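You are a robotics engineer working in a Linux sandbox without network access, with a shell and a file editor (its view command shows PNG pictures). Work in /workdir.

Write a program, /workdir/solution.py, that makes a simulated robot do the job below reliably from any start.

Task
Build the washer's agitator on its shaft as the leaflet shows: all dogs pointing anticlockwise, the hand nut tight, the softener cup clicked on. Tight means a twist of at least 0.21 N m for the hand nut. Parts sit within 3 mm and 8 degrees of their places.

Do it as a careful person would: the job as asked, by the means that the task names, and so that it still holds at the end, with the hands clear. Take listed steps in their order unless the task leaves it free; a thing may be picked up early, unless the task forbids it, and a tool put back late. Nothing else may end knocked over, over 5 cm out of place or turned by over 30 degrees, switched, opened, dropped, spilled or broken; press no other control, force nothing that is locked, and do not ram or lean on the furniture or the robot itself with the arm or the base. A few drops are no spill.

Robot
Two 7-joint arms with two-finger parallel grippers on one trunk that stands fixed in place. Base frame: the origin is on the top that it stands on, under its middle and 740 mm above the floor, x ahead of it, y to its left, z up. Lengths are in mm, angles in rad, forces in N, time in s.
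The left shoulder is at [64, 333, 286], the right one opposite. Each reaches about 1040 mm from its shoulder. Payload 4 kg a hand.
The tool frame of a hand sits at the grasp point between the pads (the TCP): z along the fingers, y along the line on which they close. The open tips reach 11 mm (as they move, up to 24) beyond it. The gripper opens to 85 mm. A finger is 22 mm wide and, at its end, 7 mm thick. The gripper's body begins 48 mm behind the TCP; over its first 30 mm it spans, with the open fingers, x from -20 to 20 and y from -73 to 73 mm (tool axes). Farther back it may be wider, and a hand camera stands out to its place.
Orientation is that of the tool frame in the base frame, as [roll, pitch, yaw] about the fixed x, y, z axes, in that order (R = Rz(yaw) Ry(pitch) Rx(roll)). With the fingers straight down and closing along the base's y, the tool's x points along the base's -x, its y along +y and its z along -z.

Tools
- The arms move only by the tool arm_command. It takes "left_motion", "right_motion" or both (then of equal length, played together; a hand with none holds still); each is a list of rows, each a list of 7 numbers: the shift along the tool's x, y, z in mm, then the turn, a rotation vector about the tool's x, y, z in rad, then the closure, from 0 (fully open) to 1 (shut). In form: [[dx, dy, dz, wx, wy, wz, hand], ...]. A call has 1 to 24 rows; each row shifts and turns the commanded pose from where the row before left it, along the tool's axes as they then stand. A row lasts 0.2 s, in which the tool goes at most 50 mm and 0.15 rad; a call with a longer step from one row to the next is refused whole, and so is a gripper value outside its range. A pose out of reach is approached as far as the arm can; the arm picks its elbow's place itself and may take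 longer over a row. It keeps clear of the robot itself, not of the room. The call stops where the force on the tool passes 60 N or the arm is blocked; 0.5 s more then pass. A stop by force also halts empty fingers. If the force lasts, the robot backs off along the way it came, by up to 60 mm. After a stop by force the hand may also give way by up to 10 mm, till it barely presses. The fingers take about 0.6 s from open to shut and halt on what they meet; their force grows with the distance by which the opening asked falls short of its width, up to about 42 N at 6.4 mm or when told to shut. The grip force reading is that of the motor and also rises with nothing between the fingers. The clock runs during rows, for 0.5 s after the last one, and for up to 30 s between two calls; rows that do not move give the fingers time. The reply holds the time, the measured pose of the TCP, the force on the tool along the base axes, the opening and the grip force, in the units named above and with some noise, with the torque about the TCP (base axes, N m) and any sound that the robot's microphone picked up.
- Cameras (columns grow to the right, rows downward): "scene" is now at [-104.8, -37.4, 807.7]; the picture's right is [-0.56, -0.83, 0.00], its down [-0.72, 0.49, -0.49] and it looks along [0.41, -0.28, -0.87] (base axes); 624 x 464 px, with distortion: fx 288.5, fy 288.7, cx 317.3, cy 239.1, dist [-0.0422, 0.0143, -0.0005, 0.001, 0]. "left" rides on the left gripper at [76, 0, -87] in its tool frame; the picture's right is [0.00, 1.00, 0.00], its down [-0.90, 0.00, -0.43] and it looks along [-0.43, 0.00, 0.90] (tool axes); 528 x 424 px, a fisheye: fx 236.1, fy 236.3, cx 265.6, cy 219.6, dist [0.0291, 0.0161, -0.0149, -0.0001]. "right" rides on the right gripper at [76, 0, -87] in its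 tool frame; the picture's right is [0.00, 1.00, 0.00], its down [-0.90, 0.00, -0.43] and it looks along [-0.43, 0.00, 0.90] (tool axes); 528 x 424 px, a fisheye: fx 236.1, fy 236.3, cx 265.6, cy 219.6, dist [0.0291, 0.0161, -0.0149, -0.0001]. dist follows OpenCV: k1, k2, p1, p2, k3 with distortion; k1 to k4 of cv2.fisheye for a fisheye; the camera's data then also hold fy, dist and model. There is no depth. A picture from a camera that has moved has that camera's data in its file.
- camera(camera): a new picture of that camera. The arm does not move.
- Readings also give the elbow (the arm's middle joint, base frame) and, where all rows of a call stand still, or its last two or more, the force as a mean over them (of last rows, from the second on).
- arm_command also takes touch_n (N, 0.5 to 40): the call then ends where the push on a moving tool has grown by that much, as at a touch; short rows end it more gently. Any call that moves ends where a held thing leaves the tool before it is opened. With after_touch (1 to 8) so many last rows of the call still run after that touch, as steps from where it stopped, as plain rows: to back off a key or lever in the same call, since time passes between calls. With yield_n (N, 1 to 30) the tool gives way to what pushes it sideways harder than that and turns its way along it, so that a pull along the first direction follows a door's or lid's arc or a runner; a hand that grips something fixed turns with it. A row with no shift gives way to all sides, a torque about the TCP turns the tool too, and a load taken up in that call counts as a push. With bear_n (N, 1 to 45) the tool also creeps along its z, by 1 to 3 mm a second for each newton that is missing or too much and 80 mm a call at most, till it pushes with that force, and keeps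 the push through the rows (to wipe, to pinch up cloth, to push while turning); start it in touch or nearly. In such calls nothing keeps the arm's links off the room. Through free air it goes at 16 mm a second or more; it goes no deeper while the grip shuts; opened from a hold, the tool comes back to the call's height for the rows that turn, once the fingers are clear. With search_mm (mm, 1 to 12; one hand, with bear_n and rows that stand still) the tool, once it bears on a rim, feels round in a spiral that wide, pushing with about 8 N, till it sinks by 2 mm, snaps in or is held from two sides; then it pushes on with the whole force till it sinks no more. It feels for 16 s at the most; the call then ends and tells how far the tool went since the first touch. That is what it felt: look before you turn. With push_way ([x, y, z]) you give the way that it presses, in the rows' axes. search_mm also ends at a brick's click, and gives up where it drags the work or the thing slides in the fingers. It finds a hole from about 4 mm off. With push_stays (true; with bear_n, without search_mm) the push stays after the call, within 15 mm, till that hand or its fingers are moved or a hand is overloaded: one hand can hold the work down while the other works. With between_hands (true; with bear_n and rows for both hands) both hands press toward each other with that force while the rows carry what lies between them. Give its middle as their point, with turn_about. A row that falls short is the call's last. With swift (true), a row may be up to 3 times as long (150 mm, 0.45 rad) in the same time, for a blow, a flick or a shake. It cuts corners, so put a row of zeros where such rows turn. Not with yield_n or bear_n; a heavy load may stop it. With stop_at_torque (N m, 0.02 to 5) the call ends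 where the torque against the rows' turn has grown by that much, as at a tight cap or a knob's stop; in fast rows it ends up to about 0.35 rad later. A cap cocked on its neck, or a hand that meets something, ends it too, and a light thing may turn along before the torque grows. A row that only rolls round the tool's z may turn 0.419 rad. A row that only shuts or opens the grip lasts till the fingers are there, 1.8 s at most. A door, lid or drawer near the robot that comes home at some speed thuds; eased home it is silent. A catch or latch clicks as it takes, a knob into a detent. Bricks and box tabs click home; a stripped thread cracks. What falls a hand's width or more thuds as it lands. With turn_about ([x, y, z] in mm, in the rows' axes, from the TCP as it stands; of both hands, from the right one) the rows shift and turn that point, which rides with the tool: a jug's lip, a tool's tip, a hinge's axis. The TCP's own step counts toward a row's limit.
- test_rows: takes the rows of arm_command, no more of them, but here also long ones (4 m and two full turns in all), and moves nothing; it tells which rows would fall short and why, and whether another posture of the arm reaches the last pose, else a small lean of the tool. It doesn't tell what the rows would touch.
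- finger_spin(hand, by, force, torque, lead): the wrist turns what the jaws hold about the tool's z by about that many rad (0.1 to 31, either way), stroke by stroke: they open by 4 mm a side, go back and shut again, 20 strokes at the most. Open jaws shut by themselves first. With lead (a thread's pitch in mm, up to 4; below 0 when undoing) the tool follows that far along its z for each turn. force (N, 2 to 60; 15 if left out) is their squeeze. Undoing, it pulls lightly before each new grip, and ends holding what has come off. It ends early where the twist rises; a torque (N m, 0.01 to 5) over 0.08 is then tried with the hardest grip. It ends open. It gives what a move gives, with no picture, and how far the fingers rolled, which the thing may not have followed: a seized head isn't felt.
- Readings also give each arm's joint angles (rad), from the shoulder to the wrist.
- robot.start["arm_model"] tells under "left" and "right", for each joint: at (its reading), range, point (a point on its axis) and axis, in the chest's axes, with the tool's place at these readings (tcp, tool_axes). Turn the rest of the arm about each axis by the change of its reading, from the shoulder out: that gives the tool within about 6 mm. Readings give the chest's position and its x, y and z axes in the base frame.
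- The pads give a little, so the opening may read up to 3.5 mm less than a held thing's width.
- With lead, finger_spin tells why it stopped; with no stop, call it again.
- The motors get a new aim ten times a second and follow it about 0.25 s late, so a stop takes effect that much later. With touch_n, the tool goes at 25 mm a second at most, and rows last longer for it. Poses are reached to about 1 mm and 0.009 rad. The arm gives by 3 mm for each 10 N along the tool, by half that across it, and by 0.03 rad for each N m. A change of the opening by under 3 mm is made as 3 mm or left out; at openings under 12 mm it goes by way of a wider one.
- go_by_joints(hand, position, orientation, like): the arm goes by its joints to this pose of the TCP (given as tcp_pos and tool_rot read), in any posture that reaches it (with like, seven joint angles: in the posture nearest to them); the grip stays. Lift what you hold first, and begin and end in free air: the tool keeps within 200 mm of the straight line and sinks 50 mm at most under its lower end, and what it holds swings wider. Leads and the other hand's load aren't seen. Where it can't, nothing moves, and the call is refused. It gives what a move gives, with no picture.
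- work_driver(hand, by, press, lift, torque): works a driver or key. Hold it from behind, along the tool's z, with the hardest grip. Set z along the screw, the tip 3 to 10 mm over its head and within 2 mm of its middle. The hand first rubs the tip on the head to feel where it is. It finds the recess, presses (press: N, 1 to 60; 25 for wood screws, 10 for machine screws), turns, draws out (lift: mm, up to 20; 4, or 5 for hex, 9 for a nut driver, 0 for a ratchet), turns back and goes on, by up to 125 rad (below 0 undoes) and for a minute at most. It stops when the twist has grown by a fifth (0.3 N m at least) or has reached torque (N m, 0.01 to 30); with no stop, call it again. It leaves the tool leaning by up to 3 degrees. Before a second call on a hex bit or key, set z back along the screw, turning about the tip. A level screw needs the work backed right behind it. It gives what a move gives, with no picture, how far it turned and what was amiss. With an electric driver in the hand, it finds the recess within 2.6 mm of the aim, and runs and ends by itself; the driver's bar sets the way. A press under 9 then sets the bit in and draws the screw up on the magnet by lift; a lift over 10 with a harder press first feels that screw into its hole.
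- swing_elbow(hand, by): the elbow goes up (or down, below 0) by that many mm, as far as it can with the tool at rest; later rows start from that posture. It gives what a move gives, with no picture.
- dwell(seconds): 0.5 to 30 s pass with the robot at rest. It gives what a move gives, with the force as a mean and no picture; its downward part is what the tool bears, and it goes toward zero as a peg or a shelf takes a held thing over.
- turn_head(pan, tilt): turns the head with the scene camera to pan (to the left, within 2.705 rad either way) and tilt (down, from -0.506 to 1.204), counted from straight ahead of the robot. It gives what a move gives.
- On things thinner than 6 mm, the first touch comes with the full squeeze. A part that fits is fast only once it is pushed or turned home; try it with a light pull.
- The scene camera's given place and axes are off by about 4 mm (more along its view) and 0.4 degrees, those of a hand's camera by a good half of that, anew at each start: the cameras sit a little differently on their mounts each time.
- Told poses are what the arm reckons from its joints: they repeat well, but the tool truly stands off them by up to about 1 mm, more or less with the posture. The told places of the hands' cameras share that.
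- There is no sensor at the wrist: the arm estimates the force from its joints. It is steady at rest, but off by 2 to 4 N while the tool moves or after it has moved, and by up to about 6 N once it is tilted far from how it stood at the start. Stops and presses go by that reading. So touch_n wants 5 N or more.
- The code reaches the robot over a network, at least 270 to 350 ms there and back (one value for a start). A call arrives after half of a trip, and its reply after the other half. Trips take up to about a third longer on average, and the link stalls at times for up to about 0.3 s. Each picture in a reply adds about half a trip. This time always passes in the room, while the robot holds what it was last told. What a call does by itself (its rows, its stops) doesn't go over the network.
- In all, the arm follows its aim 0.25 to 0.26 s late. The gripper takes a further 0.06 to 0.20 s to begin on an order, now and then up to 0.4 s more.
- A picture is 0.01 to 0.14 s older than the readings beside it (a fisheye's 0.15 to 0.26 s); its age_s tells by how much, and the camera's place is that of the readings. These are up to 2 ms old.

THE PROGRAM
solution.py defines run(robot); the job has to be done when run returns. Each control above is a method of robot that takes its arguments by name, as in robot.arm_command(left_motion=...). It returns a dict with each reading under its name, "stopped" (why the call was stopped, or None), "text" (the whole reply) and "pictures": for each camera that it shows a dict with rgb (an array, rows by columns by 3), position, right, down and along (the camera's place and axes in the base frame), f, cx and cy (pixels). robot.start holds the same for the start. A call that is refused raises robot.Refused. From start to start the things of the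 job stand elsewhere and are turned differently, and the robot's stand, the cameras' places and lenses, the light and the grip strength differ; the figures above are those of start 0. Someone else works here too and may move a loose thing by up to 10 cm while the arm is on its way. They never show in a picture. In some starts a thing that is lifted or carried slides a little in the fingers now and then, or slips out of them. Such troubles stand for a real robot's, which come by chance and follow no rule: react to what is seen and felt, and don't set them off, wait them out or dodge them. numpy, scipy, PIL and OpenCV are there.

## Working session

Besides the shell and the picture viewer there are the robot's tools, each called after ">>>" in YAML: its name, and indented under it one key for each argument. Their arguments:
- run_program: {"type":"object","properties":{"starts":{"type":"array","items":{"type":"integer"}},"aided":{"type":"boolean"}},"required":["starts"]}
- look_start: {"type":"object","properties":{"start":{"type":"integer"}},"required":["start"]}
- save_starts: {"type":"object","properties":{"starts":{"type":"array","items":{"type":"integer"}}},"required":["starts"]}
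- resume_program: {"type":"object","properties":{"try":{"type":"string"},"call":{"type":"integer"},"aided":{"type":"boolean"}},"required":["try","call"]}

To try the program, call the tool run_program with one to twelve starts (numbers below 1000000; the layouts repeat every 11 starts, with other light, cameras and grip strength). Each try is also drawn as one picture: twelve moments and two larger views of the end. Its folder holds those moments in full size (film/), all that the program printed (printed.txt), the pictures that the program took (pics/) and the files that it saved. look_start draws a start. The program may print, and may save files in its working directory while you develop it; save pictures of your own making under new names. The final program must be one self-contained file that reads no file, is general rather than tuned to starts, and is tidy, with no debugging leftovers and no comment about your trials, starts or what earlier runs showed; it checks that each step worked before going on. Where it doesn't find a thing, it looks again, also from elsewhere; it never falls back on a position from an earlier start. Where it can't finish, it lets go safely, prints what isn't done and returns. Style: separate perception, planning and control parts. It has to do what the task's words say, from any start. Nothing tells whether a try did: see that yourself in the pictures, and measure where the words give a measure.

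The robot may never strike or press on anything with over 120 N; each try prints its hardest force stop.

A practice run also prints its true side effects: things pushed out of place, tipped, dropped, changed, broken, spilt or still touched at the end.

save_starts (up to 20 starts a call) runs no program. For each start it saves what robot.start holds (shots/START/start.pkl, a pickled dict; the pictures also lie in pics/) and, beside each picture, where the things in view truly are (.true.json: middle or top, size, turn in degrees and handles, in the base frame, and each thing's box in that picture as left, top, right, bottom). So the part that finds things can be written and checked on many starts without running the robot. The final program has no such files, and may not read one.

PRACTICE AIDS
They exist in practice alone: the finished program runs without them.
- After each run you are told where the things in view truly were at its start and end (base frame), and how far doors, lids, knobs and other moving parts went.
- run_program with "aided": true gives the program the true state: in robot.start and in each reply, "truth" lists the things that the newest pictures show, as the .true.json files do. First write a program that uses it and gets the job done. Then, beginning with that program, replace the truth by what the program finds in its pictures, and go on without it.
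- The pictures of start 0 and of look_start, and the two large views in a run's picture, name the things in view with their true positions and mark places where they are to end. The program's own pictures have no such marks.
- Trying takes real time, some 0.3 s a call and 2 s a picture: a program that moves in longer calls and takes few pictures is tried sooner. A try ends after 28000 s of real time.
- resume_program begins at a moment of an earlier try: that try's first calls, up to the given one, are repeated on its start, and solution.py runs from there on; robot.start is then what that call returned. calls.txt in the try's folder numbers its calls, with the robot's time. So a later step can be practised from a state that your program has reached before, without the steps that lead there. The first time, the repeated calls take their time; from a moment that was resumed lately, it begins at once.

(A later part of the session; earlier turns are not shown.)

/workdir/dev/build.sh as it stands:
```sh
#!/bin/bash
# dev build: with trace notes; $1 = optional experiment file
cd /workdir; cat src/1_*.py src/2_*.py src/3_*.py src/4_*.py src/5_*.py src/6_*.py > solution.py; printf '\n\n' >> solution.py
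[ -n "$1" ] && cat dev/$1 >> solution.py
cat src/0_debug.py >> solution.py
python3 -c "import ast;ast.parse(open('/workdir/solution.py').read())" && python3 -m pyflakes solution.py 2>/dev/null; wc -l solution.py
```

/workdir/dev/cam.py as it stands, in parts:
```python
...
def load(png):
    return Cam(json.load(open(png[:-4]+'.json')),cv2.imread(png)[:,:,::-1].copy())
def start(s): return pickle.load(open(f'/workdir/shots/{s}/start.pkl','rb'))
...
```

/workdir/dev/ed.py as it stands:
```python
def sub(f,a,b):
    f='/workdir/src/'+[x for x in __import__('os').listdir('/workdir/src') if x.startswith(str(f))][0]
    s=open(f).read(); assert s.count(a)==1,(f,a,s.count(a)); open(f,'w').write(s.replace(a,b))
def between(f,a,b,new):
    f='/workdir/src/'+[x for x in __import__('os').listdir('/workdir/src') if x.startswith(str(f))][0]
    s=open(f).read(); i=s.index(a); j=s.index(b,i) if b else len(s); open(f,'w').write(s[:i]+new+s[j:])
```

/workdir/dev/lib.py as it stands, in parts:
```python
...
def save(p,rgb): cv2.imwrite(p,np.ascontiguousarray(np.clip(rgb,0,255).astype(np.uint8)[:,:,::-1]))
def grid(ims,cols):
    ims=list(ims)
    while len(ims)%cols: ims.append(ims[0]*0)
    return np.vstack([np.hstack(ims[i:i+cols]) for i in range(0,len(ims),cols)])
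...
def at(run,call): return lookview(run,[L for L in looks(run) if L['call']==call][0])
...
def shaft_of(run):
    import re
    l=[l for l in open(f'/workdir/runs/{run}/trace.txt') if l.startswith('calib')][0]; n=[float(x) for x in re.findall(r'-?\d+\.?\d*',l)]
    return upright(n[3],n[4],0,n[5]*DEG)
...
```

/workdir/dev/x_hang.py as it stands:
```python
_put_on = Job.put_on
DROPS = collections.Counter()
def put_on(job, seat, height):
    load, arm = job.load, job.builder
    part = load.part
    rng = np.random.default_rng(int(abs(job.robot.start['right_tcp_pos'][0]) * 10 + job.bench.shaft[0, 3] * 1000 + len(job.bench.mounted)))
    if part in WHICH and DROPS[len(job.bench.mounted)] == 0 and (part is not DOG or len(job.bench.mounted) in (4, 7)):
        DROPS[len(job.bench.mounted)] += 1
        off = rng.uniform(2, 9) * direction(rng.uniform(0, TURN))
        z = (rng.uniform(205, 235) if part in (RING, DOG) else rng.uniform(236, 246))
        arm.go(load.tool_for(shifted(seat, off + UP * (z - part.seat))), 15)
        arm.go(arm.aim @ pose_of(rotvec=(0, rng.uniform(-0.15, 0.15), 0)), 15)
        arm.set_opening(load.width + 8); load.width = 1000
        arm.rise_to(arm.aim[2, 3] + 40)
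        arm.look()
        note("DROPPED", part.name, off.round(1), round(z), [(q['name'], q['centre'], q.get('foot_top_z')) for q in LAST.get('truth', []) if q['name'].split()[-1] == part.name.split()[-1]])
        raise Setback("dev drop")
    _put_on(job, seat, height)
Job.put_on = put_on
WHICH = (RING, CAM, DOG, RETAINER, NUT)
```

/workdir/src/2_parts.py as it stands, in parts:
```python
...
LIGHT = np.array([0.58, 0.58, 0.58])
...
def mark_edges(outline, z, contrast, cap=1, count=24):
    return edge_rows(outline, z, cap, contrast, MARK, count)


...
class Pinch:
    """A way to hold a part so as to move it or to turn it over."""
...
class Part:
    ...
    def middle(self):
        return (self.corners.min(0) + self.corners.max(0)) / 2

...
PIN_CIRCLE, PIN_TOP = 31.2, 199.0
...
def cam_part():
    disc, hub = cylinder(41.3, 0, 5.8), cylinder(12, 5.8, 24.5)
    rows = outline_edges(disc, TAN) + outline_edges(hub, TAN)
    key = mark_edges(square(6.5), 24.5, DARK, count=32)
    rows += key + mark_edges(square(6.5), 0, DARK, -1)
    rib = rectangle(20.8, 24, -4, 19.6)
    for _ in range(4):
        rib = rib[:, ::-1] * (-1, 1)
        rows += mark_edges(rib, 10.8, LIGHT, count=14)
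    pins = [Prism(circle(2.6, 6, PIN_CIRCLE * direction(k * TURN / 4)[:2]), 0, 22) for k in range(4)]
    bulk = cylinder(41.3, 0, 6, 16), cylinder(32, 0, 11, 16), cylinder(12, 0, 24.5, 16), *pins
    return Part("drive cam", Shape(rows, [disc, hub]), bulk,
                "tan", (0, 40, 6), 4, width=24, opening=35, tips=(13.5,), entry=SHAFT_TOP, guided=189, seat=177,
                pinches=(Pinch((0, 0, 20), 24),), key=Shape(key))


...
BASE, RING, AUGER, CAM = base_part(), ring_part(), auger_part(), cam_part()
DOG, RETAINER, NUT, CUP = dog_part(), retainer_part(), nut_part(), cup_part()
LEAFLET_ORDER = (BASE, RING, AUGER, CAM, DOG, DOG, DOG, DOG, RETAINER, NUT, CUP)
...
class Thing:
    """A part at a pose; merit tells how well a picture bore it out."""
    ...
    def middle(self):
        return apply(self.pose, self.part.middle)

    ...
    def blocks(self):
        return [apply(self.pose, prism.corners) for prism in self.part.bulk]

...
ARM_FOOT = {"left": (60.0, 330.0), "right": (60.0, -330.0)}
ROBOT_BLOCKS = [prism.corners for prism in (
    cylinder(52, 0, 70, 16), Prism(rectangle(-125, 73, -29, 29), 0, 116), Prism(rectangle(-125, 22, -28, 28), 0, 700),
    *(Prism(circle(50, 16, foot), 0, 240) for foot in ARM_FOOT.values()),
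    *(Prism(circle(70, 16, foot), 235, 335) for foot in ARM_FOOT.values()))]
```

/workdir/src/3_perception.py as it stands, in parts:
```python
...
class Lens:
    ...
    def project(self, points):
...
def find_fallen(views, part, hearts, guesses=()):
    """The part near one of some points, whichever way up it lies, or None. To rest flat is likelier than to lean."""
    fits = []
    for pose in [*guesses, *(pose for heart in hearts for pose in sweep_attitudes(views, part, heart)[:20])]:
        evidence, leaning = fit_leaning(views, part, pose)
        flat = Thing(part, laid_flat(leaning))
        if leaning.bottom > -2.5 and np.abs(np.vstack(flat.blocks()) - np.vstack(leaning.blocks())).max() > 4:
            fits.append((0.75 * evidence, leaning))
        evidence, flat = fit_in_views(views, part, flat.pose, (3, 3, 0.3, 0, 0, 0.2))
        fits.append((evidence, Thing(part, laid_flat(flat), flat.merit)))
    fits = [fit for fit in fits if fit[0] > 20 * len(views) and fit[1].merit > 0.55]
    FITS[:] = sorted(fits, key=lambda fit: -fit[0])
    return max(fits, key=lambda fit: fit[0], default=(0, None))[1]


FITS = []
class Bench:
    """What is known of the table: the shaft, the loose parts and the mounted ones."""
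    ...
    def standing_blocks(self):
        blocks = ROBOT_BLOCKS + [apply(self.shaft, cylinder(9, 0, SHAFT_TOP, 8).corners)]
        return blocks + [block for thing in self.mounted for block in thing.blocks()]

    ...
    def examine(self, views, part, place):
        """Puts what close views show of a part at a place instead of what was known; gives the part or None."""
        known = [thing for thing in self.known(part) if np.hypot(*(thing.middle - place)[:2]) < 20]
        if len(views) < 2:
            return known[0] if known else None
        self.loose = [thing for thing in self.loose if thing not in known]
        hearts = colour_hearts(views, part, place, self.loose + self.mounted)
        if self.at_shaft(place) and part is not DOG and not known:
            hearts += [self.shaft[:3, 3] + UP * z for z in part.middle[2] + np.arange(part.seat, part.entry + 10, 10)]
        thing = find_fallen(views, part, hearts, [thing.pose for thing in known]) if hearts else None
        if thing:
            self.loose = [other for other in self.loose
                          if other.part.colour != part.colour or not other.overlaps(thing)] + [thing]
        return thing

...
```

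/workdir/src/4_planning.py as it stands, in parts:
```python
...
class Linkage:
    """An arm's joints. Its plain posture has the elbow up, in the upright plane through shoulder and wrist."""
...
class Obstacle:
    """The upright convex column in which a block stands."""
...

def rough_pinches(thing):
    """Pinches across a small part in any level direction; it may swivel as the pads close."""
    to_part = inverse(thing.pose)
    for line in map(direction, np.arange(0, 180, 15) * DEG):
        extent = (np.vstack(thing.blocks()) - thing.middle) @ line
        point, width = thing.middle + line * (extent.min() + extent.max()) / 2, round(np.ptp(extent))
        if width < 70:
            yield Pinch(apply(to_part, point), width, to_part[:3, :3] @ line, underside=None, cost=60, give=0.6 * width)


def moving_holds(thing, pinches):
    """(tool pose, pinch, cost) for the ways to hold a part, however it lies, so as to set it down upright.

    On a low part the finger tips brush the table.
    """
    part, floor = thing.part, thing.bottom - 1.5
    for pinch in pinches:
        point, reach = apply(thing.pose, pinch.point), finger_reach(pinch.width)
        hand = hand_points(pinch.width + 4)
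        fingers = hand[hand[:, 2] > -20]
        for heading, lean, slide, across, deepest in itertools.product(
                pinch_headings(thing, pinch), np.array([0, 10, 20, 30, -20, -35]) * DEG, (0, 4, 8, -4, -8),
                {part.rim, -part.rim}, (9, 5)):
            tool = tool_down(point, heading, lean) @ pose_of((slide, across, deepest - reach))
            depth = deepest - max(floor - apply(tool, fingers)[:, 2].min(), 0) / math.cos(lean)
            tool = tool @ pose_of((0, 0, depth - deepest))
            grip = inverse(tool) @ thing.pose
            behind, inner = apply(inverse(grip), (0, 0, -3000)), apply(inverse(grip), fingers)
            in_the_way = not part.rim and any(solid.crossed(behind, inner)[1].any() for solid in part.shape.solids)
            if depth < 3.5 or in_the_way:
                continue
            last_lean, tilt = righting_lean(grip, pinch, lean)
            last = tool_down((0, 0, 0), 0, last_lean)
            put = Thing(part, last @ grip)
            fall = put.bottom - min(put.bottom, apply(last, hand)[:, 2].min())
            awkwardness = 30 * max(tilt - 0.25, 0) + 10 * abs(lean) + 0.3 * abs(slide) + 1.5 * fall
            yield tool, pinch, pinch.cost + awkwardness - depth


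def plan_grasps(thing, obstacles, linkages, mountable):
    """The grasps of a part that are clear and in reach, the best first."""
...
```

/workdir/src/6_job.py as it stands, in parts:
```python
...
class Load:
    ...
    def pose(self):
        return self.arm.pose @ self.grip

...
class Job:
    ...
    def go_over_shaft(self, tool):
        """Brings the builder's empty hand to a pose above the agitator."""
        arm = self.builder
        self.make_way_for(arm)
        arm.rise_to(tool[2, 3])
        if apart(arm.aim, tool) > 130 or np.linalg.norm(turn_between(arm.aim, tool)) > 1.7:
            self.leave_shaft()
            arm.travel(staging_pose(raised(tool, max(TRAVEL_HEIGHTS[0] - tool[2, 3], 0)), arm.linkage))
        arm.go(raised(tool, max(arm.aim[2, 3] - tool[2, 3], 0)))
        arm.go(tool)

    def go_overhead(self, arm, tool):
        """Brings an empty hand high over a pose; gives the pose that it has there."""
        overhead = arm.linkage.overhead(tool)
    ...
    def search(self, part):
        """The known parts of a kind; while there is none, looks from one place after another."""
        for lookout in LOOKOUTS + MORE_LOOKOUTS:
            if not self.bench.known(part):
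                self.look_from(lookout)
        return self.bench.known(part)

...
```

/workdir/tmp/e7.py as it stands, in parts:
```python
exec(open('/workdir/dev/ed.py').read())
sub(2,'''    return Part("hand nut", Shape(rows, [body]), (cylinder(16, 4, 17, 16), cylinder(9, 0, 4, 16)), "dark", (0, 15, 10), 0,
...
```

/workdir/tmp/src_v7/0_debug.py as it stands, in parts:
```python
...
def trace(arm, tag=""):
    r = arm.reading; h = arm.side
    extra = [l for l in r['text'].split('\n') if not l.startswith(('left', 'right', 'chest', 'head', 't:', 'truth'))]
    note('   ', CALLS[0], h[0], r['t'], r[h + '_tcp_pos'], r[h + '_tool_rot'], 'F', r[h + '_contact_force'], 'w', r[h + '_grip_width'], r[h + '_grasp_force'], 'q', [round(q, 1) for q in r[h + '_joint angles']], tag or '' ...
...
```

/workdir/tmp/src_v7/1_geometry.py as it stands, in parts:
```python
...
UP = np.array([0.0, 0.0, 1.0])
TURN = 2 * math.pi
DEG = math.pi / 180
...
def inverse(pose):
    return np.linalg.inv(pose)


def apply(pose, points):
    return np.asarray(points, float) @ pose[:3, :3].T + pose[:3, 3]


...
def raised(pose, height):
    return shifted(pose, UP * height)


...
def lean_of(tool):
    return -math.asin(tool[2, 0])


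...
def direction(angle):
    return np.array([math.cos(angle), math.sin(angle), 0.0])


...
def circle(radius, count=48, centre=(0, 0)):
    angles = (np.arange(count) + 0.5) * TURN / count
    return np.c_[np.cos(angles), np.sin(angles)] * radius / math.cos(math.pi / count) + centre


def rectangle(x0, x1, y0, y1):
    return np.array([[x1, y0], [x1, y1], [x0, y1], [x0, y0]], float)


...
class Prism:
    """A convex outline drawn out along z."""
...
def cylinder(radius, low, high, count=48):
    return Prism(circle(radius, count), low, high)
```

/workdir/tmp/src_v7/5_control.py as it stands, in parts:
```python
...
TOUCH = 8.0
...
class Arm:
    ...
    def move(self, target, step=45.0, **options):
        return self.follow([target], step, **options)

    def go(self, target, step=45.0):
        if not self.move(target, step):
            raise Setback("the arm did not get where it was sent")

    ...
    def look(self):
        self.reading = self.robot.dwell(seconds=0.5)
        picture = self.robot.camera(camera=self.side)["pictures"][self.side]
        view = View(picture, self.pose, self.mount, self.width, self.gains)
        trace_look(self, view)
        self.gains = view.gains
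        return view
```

View /workdir/tmp/a.png

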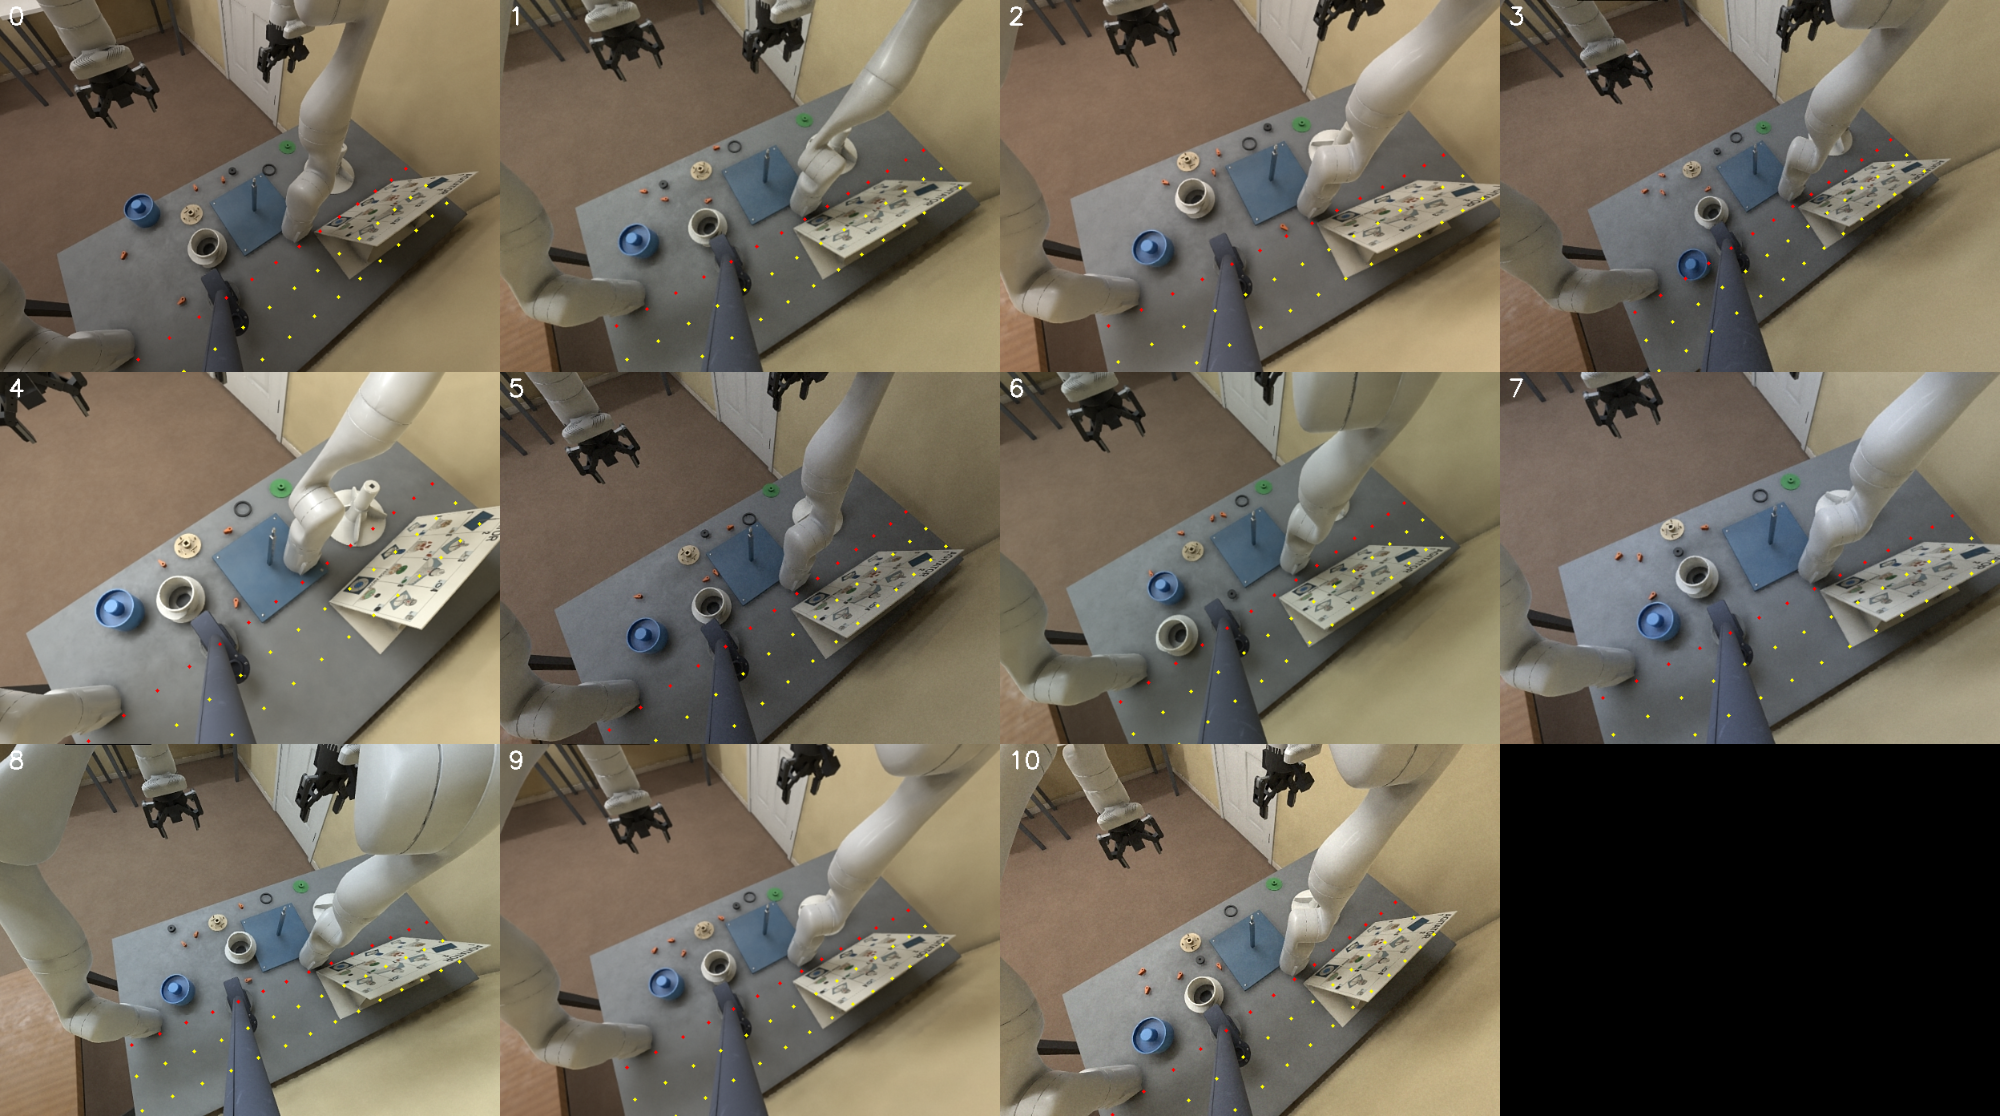

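```bash
cd /workdir; cat > tmp/e.py <<'E'
exec(open('/workdir/dev/ed.py').read())
sub(2,'''    rib = rectangle(20.8, 24, -4, 19.6)
    for _ in range(4):
        rib = rib[:, ::-1] * (-1, 1)
        rows += mark_edges(rib, 10.8, LIGHT, count=14)
    pins = [Prism(circle(2.6, 6, PIN_CIRCLE * direction(k * TURN / 4)[:2]), 0, 22) for k in range(4)]
    bulk = cylinder(41.3, 0, 6, 16), cylinder(32, 0, 11, 16), cylinder(12, 0, 24.5, 16), *pins
''','''    bulk = cylinder(41.3, 0, 6, 16), cylinder(12, 0, 24.5, 16)
    rib, pin = rectangle(20.8, 24, -4, 19.6), circle(2.6, 6, (PIN_CIRCLE, 0))
    for _ in range(4):
        rib, pin = (outline[:, ::-1] * (-1, 1) for outline in (rib, pin))
        rows += mark_edges(rib, 10.8, LIGHT, count=14)
        bulk += Prism(rib, 0, 11), Prism(pin, 0, 22)
''')
sub(2,'''    *(Prism(circle(70, 16, foot), 235, 335) for foot in ARM_FOOT.values()))]
''','''    *(Prism(circle(70, 16, foot), 235, 335) for foot in ARM_FOOT.values()))]
# The space behind the right arm is left to the leaflet's easel, which slopes away from the robot.
EASEL_BLOCKS = [Prism(rectangle(-300, x, -950, -220), 0, top).corners for x, top in ((0, 90), (-45, 180), (-90, 330))]
''')
sub(3,'''        blocks = ROBOT_BLOCKS + [apply''','''        blocks = ROBOT_BLOCKS + EASEL_BLOCKS + [apply''')
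sub(6,'''            arm.go(tool)
            yield arm.look()
            arm.go(overhead)
''','''            if arm.move(tool, 12, touch_n=TOUCH):
                yield arm.look()
            arm.go(overhead)
''')
E
python3 tmp/e.py; cat > tmp/t105.py <<'E'
exec(open('/workdir/dev/lib.py').read())
import re
st=pickle.load(open('/workdir/shots/0/start.pkl','rb')); LK={s:Linkage(st,s) for s in ('right','left')}
ims=[]
for run,part,n in (('051_start91',DOG,4),('051_start97',DOG,4),('051_start99',CAM,3)):
    sh=shaft_of(run); b=Bench(); b.shaft=sh; b.mounted=[Thing(p,raised(sh,p.seat)) for p in LEAFLET_ORDER[:n]]
    L=open(f'/workdir/runs/{run}/trace.txt').read().split('\n')
    i=[k for k,l in enumerate(L) if l.startswith('examined '+part.name) and ' 4 ' in l][0]
    calls=[int(l.split()[1]) for l in L[:i] if l.startswith('    look')][-4:]
    views=[at(run,c) for c in calls]; place=np.array([float(x) for x in re.search(r'\[(.*?)\]',L[i])[1].split(',')])
    t=b.examine(views,part,place); print(run,t and (t.middle.round(1),t.pose[2,:3].round(2),t.merit),[(round(e),f.middle.round(),round(f.merit,2)) for e,f in FITS[:2]])
    if t:
        t0=time.time(); g=next(plan_grasps(t,[Obstacle(x) for x in b.blocks(but=t)],LK,lambda g:True),None); print(g and (g.side,g.tool[:3,3].round(),g.pinch.width,g.opening,g.cost,lean_of(g.tool)/DEG),time.time()-t0)
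    for v in views:
        p=v.lens.project(np.array([[200,-250,200.]]))[0]; k=2.6; M=np.array([[k,0,200-k*p[0]],[0,k,200-k*p[1]]])
        ims.append(cv2.warpAffine(np.clip(v.rgb,0,255).astype(np.uint8),M,(400,400),flags=cv2.INTER_CUBIC))
save('/workdir/tmp/a.png',grid(ims,4))
E
python3 tmp/t105.py;  grep -v '^    ' runs/051_start100/trace.txt | sed -n '/^close-up/,$p' | cut -c1-200 | grep -v "searched\|confirm" | head -24
```

```text
051_start91 (array([ 222.3, -264.5,  191.8]), array([ 0.82, -0.17, -0.54]), np.float64(0.846875)) [(138, array([ 222., -265.,  192.]), np.float64(0.85)), (138, array([ 222., -265.,  192.]), np.float64(0.84))]
None 9.194933652877808
051_start97 (array([ 228.1, -265.7,  192.3]), array([-0.09, -0.08, -0.99]), np.float64(0.73125)) [(114, array([ 228., -266.,  192.]), np.float64(0.73)), (113, array([ 228., -266.,  192.]), np.float64(0.74))]
None 8.791121244430542
051_start99 None []
close-up [(array([ 200.1, -242. ,  172.2]), array([-0.69,  0.02,  0.73]), np.float64(0.82))] [(218, [-0.7, 0.0, 0.7])]
set down [269.  41.  21.] [-23, 0]
carry [274, 274, 264, 254, 198, 114, 104, 91, 78, 64, 64, 63, 62, 61, 59, 58, 58, 58]
examined thrust ring [270.0, 40.0, 4.0] 3 (array([270. ,  40.7,   4. ]), array([-0.,  0.,  1.]), np.float64(1.0), [294])
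approach thrust ring right [270.   40.7  21.8] 60 0 57 0.0 True
grip thrust ring [-0.15  0.11 22.2 ] -61.0 0.94 moved [ 0.12 -0.29]
carry [57, 57, 57, 57, 57, 57, 59, 59, 59, 57, 94, 109, 109, 121, 121, 166, 268, 268, 268, 268, 268]
recheck None
lowered thrust ring [ 0.   0.2 75.2] 164.2 True
approach auger right [180.    1.  100.4] 75 0 4.5 0.1 True
grip auger [ -0.14 -44.65 100.62] 75.0 0.78 moved [-0.35  0.01]
carry [232, 232, 232, 136, 136, 136, 136, 136, 173, 188, 200, 200, 208, 213, 293, 347, 347, 347, 347, 347, 347, 347, 347]
recheck None
lowered auger [-0.   0.1 -0.2] 96.8 True
approach drive cam right [367.2 -58.4  37.7] 45 0 24 0.1 True
grip drive cam [-0.16  0.24 37.4 ] 2.3 0.8 moved [ 0.13 -0.65]
carry [73, 73, 73, 73, 73, 109, 124, 219, 243, 243, 283, 283, 283, 283, 283, 283]
recheck None
DROPPED drive cam [-1.5  1.6  0. ] 244 [('drive cam', [201.0, -250.0, 206.0], [191.0, 221.0])]
SETBACK dev drop
take again drive cam [ 0.9  0.4 18.9] -12.4
recheck None
lowered drive cam [ 0.3 -0.2  2.6] 179.6 False
approach dog right [385.5 166.5  34.5] 64 0 13 0.1 True
```

View /workdir/tmp/a.png

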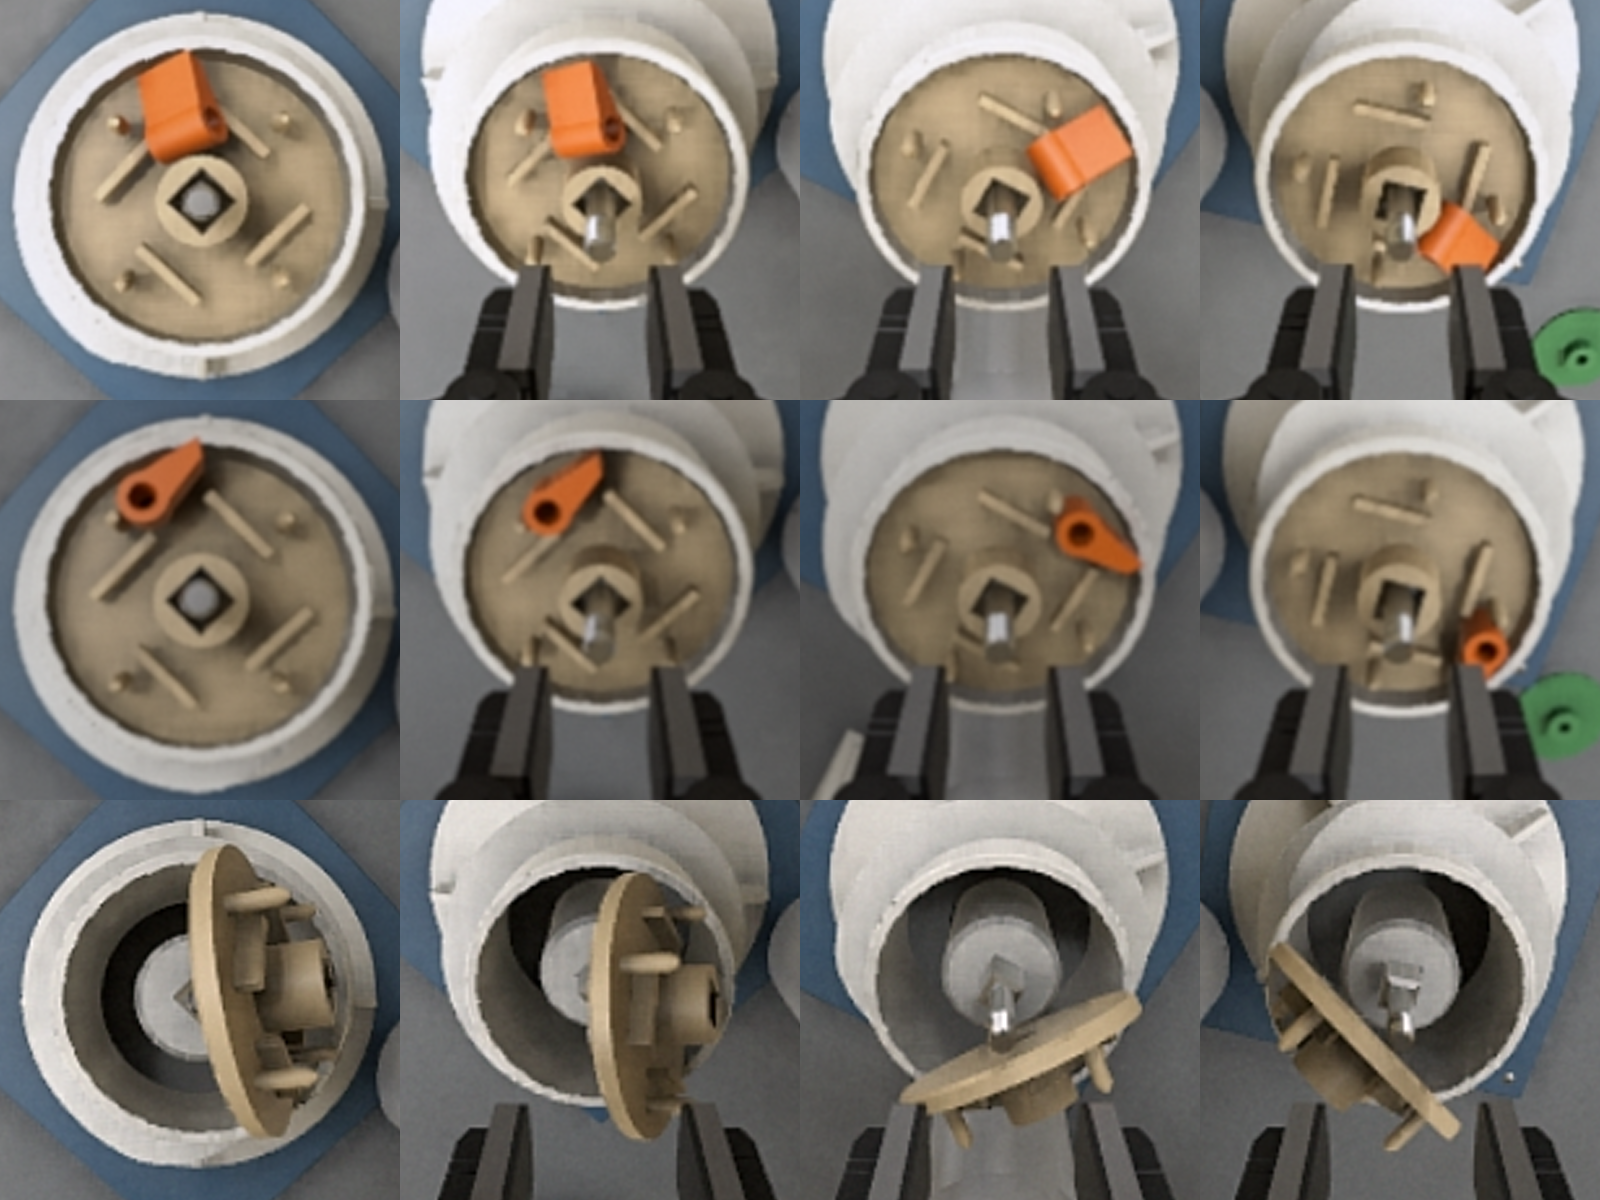

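```bash
cd /workdir; grep -v '^    ' runs/051_start100/trace.txt | sed -n '/^approach dog right \[ 103.8/,$p' | cut -c1-250 | grep -v "searched\|confirm" | head -24
```

```text
approach dog right [ 103.8 -746.9   23.7] -59 10 27.5 48.4 False
close-up [(array([ 100.2, -740.5,    4.7]), array([ 0.97, -0.25, -0.  ]), np.float64(0.73))] [(202, [1.0, -0.3, -0.0]), (125, [-1.0, -0.2, 0.0])]
set down [268. -42.  22.] [-67, 13]
carry [60, 60, 60, 60, 60, 60, 60, 60, 60, 61, 61, 61, 61, 61, 61, 61, 61, 61, 61, 61, 61, 61, 61, 61, 61, 61, 61, 61, 61, 61, 62, 62, 65, 65, 65, 65, 64, 63, 133, 133, 133, 143, 143, 143, 133, 133, 64, 64, 64, 64, 64, 62, 62, 62, 62, 63, 63, 63, 63]
lean at 100.0
examined dog [250.0, -40.0, 9.0] 3 (array([252.7, -40. ,   9. ]), array([ 0., -0.,  1.]), np.float64(0.94), [207])
approach dog right [253.7 -47.2  34.5] 97 0 13 0.7 True
grip dog [-0.47 -0.1  34.5 ] 90.3 0.75 moved [-0.24 -0.38]
carry [70, 70, 70, 70, 70, 102, 134, 175, 188, 207, 216, 240, 248, 271, 271]
recheck None
DROPPED dog [ 3.4 -3.2  0. ] 213 [('agitator dog', [786.0, 15.0, -735.0], [-743.0, -726.0]), ('agitator dog', [169.0, -256.0, 192.0], [183.0, 201.0]), ('agitator dog', [208.0, -281.0, 192.0], [183.0, 201.0]), ('agitator dog', [193.0, -218.0, 192.0], 
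SETBACK dev drop
examined dog [234.0, -254.0, 0.0] 4 (array([ 168.6, -256.5,  191.7]), array([0.03, 0.01, 1.  ]), np.float64(0.9), [143])
examined dog [169.0, -257.0, 192.0] 4 (array([ 168.8, -256.3,  192.1]), array([0.05, 0.01, 1.  ]), np.float64(0.89), [142])
examined dog [470.0, 70.0, 10.0] 3 None
examined dog [470.0, -338.0, 10.0] 3 None
```

```bash
cd /workdir; cat > tmp/e.py <<'E'
exec(open('/workdir/dev/ed.py').read())
sub(3,'''    """The part near one of some points, whichever way up it lies, or None. To rest flat is likelier than to lean."""''',
'''    """Fits of the part near some points, any way up; the likeliest first. To rest flat is likelier than to lean."""''')
sub(3,'''    return max(fits, key=lambda fit: fit[0], default=(0, None))[1]
''','''    return [thing for _, thing in sorted(fits, key=lambda fit: -fit[0])]
''')
sub(3,'''        thing = find_fallen(views, part, hearts, [thing.pose for thing in known]) if hearts else None
''','''        fits = find_fallen(views, part, hearts, [thing.pose for thing in known]) if hearts else []
        taken = [thing.middle for thing in self.mounted if thing.part is part]
        thing = next((fit for fit in fits if all(np.linalg.norm(fit.middle - other) > 8 for other in taken)), None)
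''')
between(4,'def rough_pinches','def moving_holds','''def rough_pinches(thing):
    """Pinches across a small part in any level direction, at its middle or its top; it may swivel as the pads close."""
    to_part, corners = inverse(thing.pose), np.vstack(thing.blocks()) - thing.middle
    for angle, (rise, cost) in itertools.product(np.arange(0, 180, 15) * DEG, ((0, 60), (corners[:, 2].max() - 2, 75))):
        line = direction(angle)
        extent = corners @ line
        point, width = thing.middle + UP * rise + line * (extent.min() + extent.max()) / 2, round(np.ptp(extent))
        if width < 70:
            yield Pinch(apply(to_part, point), width, to_part[:3, :3] @ line, underside=None, cost=cost,
                        give=0.6 * width)


''')
E
python3 tmp/e.py; python3 tmp/t105.py
```

```text
051_start91 (array([ 222.3, -264.5,  191.8]), array([ 0.82, -0.17, -0.54]), np.float64(0.846875)) [(138, array([ 222., -265.,  192.]), np.float64(0.85)), (138, array([ 222., -265.,  192.]), np.float64(0.84))]
('right', array([ 230., -264.,  216.]), 28, 40, np.float64(126.81446315043279), -0.0) 15.40946078300476
051_start97 (array([ 228.1, -265.7,  192.3]), array([-0.09, -0.08, -0.99]), np.float64(0.73125)) [(114, array([ 228., -266.,  192.]), np.float64(0.73)), (113, array([ 228., -266.,  192.]), np.float64(0.74))]
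('right', array([ 228., -265.,  215.]), 28, 40, np.float64(126.03051446916541), -0.0) 15.162013530731201
051_start99 None []
```

```bash
cd /workdir; sed -i 's/rng.uniform(2, 9)/rng.uniform(0, 3)/; s/^WHICH = .*/WHICH = (AUGER, DOG, RETAINER, NUT, CUP)/; s/rng.uniform(205, 235) if part in (RING, DOG) else rng.uniform(236, 246)/rng.uniform(205, 235) if part in (RING, DOG) else rng.uniform(200, 246) if part in (AUGER, CUP) else rng.uniform(236, 246)/; s/rng.uniform(-0.15, 0.15)/rng.uniform(-0.04, 0.04)/' dev/x_hang.py; dev/build.sh x_hang.py
```

```text
2119 solution.py
```

>>> run_program:
  starts: [91,97,100,95]
  aided: true

```text
start 91: the program ran to its end; ended at 3919 s after 1628 calls; force stops 0; side effects: none; picture: runs/052_start91/film.png
truly, at the start (base frame, mm): vaned base middle [165.0, -663.0, 83.0], turned 125.0 degrees; thrust ring middle [410.0, -284.0, 4.0], turned 130.0 degrees; spiral auger middle [143.0, -9.0, 47.0], turned 75.0 degrees; drive cam middle [375.0, -30.0, 12.0], turned -21.0 degrees; agitator dog middle [420.0, 94.0, 9.0], turned -39.0 degrees; agitator dog middle [341.0, 123.0, 9.0], turned 106.0 degrees; agitator dog middle [249.0, -42.0, 9.0], turned 9.0 degrees; agitator dog middle [392.0, 185.0, 9.0], turned -180.0 degrees; dog retainer middle [387.0, -425.0, 8.0], turned 17.0 degrees; hand nut middle [390.0, -169.0, 9.0], turned -172.0 degrees; softener cup middle [8.0, 138.0, 48.0], turned 0.0 degrees
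truly, at the end (base frame, mm): vaned base middle [199.0, -249.0, 95.0], turned -90.0 degrees; spiral auger middle [199.0, -250.0, 144.0], turned 180.0 degrees; drive cam middle [261.0, -51.0, 12.0], turned -173.0 degrees; agitator dog middle [216.0, -277.0, 119.0], turned -58.0 degrees; agitator dog middle [197.0, -71.0, 5.0], turned 44.0 degrees; agitator dog middle [319.0, -72.0, 5.0], turned -141.0 degrees; dog retainer middle [387.0, -425.0, 8.0], turned 17.0 degrees; hand nut middle [390.0, -169.0, 9.0], turned -172.0 degrees; softener cup middle [8.0, 138.0, 48.0], turned 0.0 degrees
Trying again: dev drop.
Trying again: dev drop.
Trying again: the fingers did not close on the dog.
Trying again: the dog would not go on.
Trying again: the dog is not seen in its seat.
Trying again: the fingers met something on the way to the dog.
Trying again: the part slipped out of the fingers.
Trying again: the fingers met something on the way to the dog.
Trying again: the fingers met something on the way to the dog.
Trying again: the fingers met something on the way to the dog.
Trying again: the fingers met something on the way to the dog.
Trying again: the fingers met something on the way to the dog.
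Trying again: the fingers met something on the way to the dog.
Trying again: the fingers met something on the way to the dog.
Trying again: the dog is not seen in its seat.
Trying again: the fingers met something on the way to the dog.
Trying again: the fingers met something on the way to the dog.
Stopped: the dog could not be mounted. Not mounted: dog, dog, retainer, hand nut, softener cup.
calls 1628

start 97: the program ran to its end; ended at 1020 s after 435 calls; force stops 0; side effects: none; picture: runs/052_start97/film.png
truly, at the start (base frame, mm): vaned base middle [165.0, -526.0, 83.0], turned 177.0 degrees; thrust ring middle [399.0, -286.0, 4.0], turned 17.0 degrees; spiral auger middle [152.0, -24.0, 47.0], turned 95.0 degrees; drive cam middle [340.0, -35.0, 12.0], turned -62.0 degrees; agitator dog middle [357.0, 105.0, 9.0], turned -8.0 degrees; agitator dog middle [348.0, 179.0, 9.0], turned -146.0 degrees; agitator dog middle [356.0, -121.0, 9.0], turned -49.0 degrees; agitator dog middle [278.0, 79.0, 9.0], turned 50.0 degrees; dog retainer middle [357.0, -398.0, 8.0], turned 16.0 degrees; hand nut middle [381.0, -209.0, 9.0], turned 174.0 degrees; softener cup middle [180.0, 170.0, 48.0], turned 15.0 degrees
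truly, at the end (base frame, mm): vaned base middle [199.0, -249.0, 95.0], turned -90.0 degrees; thrust ring middle [200.0, -249.0, 93.0], turned 34.0 degrees; spiral auger middle [214.0, -278.0, 206.0], turned 59.0 degrees; drive cam middle [340.0, -35.0, 12.0], turned -62.0 degrees; agitator dog middle [357.0, 105.0, 9.0], turned -8.0 degrees; agitator dog middle [348.0, 179.0, 9.0], turned -146.0 degrees; agitator dog middle [356.0, -121.0, 9.0], turned -49.0 degrees; agitator dog middle [278.0, 79.0, 9.0], turned 50.0 degrees; dog retainer middle [357.0, -398.0, 8.0], turned 16.0 degrees; hand nut middle [381.0, -209.0, 9.0], turned 174.0 degrees; softener cup middle [180.0, 170.0, 48.0], turned 15.0 degrees
Trying again: dev drop.
Stopped: the auger was not found where it can be taken. Not mounted: auger, drive cam, dog, dog, dog, dog, retainer, hand nut, softener cup.
calls 435

start 100: the program ran to its end; ended at 1153 s after 485 calls; force stops 0; side effects: none; picture: runs/052_start100/film.png
truly, at the start (base frame, mm): vaned base middle [187.0, -560.0, 83.0], turned 75.0 degrees; thrust ring middle [404.0, -223.0, 4.0], turned 0.0 degrees; spiral auger middle [136.0, 12.0, 47.0], turned 93.0 degrees; drive cam middle [366.0, -56.0, 12.0], turned -138.0 degrees; agitator dog middle [388.0, 173.0, 9.0], turned -22.0 degrees; agitator dog middle [234.0, -29.0, 9.0], turned 180.0 degrees; agitator dog middle [318.0, 114.0, 9.0], turned -21.0 degrees; agitator dog middle [430.0, -154.0, 9.0], turned 163.0 degrees; dog retainer middle [380.0, -556.0, 8.0], turned 21.0 degrees; hand nut middle [379.0, 95.0, 9.0], turned -67.0 degrees; softener cup middle [201.0, 236.0, 48.0], turned -74.0 degrees
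truly, at the end (base frame, mm): vaned base middle [200.0, -249.0, 95.0], turned -180.0 degrees; thrust ring middle [200.0, -250.0, 93.0], turned 14.0 degrees; spiral auger middle [196.0, -282.0, 206.0], turned 40.0 degrees; drive cam middle [366.0, -56.0, 12.0], turned -138.0 degrees; agitator dog middle [388.0, 173.0, 9.0], turned -22.0 degrees; agitator dog middle [234.0, -29.0, 9.0], turned 180.0 degrees; agitator dog middle [318.0, 114.0, 9.0], turned -21.0 degrees; agitator dog middle [430.0, -154.0, 9.0], turned 163.0 degrees; dog retainer middle [380.0, -556.0, 8.0], turned 21.0 degrees; hand nut middle [379.0, 95.0, 9.0], turned -67.0 degrees; softener cup middle [201.0, 236.0, 48.0], turned -74.0 degrees
Trying again: dev drop.
Stopped: the auger was not found where it can be taken. Not mounted: auger, drive cam, dog, dog, dog, dog, retainer, hand nut, softener cup.
calls 485

start 95: the program ran to its end; ended at 1018 s after 430 calls; force stops 0; side effects: none; picture: runs/052_start95/film.png
truly, at the start (base frame, mm): vaned base middle [182.0, -548.0, 83.0], turned 146.0 degrees; thrust ring middle [391.0, -313.0, 4.0], turned 47.0 degrees; spiral auger middle [193.0, 15.0, 47.0], turned 82.0 degrees; drive cam middle [408.0, 29.0, 12.0], turned -17.0 degrees; agitator dog middle [358.0, -75.0, 9.0], turned -13.0 degrees; agitator dog middle [355.0, 164.0, 9.0], turned 73.0 degrees; agitator dog middle [209.0, 170.0, 9.0], turned 32.0 degrees; agitator dog middle [392.0, 227.0, 9.0], turned 38.0 degrees; dog retainer middle [396.0, -446.0, 8.0], turned 124.0 degrees; hand nut middle [314.0, 41.0, 9.0], turned 133.0 degrees; softener cup middle [114.0, 170.0, 48.0], turned -19.0 degrees
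truly, at the end (base frame, mm): vaned base middle [201.0, -250.0, 95.0], turned -90.0 degrees; thrust ring middle [201.0, -251.0, 93.0], turned 74.0 degrees; spiral auger middle [173.0, -234.0, 207.0], turned 41.0 degrees; drive cam middle [408.0, 29.0, 12.0], turned -17.0 degrees; agitator dog middle [358.0, -75.0, 9.0], turned -13.0 degrees; agitator dog middle [355.0, 164.0, 9.0], turned 73.0 degrees; agitator dog middle [209.0, 170.0, 9.0], turned 32.0 degrees; agitator dog middle [392.0, 227.0, 9.0], turned 38.0 degrees; dog retainer middle [396.0, -446.0, 8.0], turned 124.0 degrees; hand nut middle [314.0, 41.0, 9.0], turned 133.0 degrees; softener cup middle [114.0, 170.0, 48.0], turned -19.0 degrees
Trying again: dev drop.
Stopped: the auger was not found where it can be taken. Not mounted: auger, drive cam, dog, dog, dog, dog, retainer, hand nut, softener cup.
calls 430
```

```bash
cd /workdir; grep -v '^    ' runs/052_start91/trace.txt | sed -n '/DROPPED dog/,$p' | cut -c1-210 | grep -v "searched\|^carry" | head -60; cat > tmp/t106.py <<'E'
exec(open('/workdir/dev/lib.py').read())
import re
ims=[]
for run in ('052_start97','052_start100','052_start95'):
    L=open(f'/workdir/runs/{run}/trace.txt').read().split('\n')
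    i=[k for k,l in enumerate(L) if l.startswith('examined auger')][0]; print(L[i])
    calls=[int(l.split()[1]) for l in L[:i] if l.startswith('    look')][-4:]; print(calls)
    for c in calls:
        v=at(run,c); p=v.lens.project(np.array([[200,-250,200.]]))[0]; k=1.5; M=np.array([[k,0,200-k*p[0]],[0,k,200-k*p[1]]])
        ims.append(cv2.warpAffine(np.clip(v.rgb,0,255).astype(np.uint8),M,(400,400),flags=cv2.INTER_CUBIC))
save('/workdir/tmp/a.png',grid(ims,4))
E
python3 tmp/t106.py
```

```text
DROPPED dog [-0.9  0.3  0. ] 220 [('agitator dog', [211.0, -276.0, 193.0], [178.0, 209.0]), ('agitator dog', [341.0, 123.0, 9.0], [0.0, 18.0]), ('agitator dog', [249.0, -42.0, 9.0], [0.0, 18.0]), ('agitator dog
SETBACK dev drop
confirm dog 1 None
confirm dog 1 None
confirm dog 1 None
examined dog [199.0, -281.0, 0.0] 4 (array([ 211.4, -277.3,  194.9]), array([-0.86, -0.48, -0.17]), np.float64(0.77), [114])
approach dog right [ 210.2 -275.4  212.1] -60 20 20 117.8 False
close-up [(array([ 211.4, -277.1,  194.5]), array([-0.81, -0.54, -0.23]), np.float64(0.87))] [(173, [-0.8, -0.5, -0.2]), (122, [0.9, -0.4, 0.2])]
SETBACK the fingers did not close on the dog
examined dog [247.0, -41.0, 9.0] 3 (array([249.2, -42.5,   9. ]), array([0., 0., 1.]), np.float64(0.86), [172])
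approach dog right [250.4 -49.6  34.5] 99 0 13 0.8 True
grip dog [-0.09  0.09 34.7 ] 89.6 0.8 moved [ 0.04 -0.36]
recheck None
lowered dog [ 0.7  0.3 18.5] 201.5 False
recheck None
lowered dog [ 0.7  0.2 17.8] 200.8 False
lowered dog [-0.4  1.  17.4] 200.4 False
lowered dog [-0.2 -1.6 16.4] 199.4 False
lowered dog [ 1.5  1.3 16.4] 199.4 False
lowered dog [-1.2  0.4 15.6] 198.6 False
lowered dog [ 0.6 -0.4 15.5] 198.5 False
recheck None
lowered dog [-0.7  1.4 15.5] 198.5 False
lowered dog [-0.8 -1.9 14.7] 197.7 False
lowered dog [ 1.8  1.8 16.1] 199.1 False
lowered dog [-2.2  0.1 15.2] 198.2 False
lowered dog [ 1.3 -1.7 15. ] 198.0 False
lowered dog [ 0.2  2.  15.7] 198.7 False
recheck None
lowered dog [-1.9 -1.6 14.5] 197.5 False
lowered dog [ 1.9 -0.2 14.7] 197.7 False
lowered dog [-0.8  1.5 14.1] 197.1 False
lowered dog [ 0.4 -2.8 12.2] 195.2 False
lowered dog [ 2.3  2.3 11.9] 194.9 False
lowered dog [-1.5  0.4 11.4] 194.4 False
recheck None
SETBACK the dog would not go on
set down [214. -46.  35.] [0, 0]
examined dog [392.0, 185.0, 9.0] 3 (array([392.6, 184.8,   9. ]), array([0., 0., 1.]), np.float64(0.72), [137])
approach dog right [392.5 192.1  34.5] 91 0 13 0.6 True
grip dog [-0.05  0.24 34.8 ] -90.1 0.91 moved [ 0.32 -0.44]
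recheck None
lowered dog [ 0.6  0.6 14.2] 197.2 False
recheck None
lowered dog [ 0.1  0.2 -0.2] 182.8 True
confirm dog 1 (array([ 0.3,  0.1, -1.1]), 0.3, 1.0, 90)
examined dog [341.0, 123.0, 9.0] 3 (array([341.7, 123.2,   9. ]), array([0., 0., 1.]), np.float64(0.92), [178])
approach dog right [348.7 125.2  34.5] 16 0 13 0.7 True
grip dog [-3.00e-02  1.80e-01  3.42e+01] -89.9 0.91 moved [-0.6  -0.41]
recheck None
lowered dog [ 0.2  0.1 -0.2] 182.8 True
confirm dog 1 (array([ 0.6,  0. , -0.5]), 1.4, 1.0, -180)
examined dog [211.0, -277.0, 194.0] 4 (array([ 212.6, -277.8,  194.2]), array([-0.79, -0.53, -0.31]), np.float64(0.82), [147])
approach dog right [ 212.7 -278.6  211.4] -60 30 22 118.9 False
close-up [(array([ 212.6, -277.7,  194.2]), array([-0.79, -0.53, -0.3 ]), np.float64(0.83))] [(171, [-0.8, -0.5, -0.3]), (109, [0.9, -0.3, 0.3])]
set down [290.   1.  30.] [30, 0]
examined dog [210.0, -40.0, 9.0] 3 (array([208.7, -41.6,   9. ]), array([-0., -0.,  1.]), np.float64(0.89), [180])
approach dog right [214.  -46.5  34.5] 137 0 13 1.3 True
grip dog [ 0.11  0.19 34.6 ] 90.7 0.77 moved [ 0.12 -0.48]
recheck None
examined auger [201.0, -251.0, 0.0] 4 None
[154, 159, 164, 169]
examined auger [196.0, -251.0, 0.0] 4 None
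[153, 158, 163, 168]
examined auger [196.0, -251.0, 0.0] 4 None
[151, 156, 161, 166]
```

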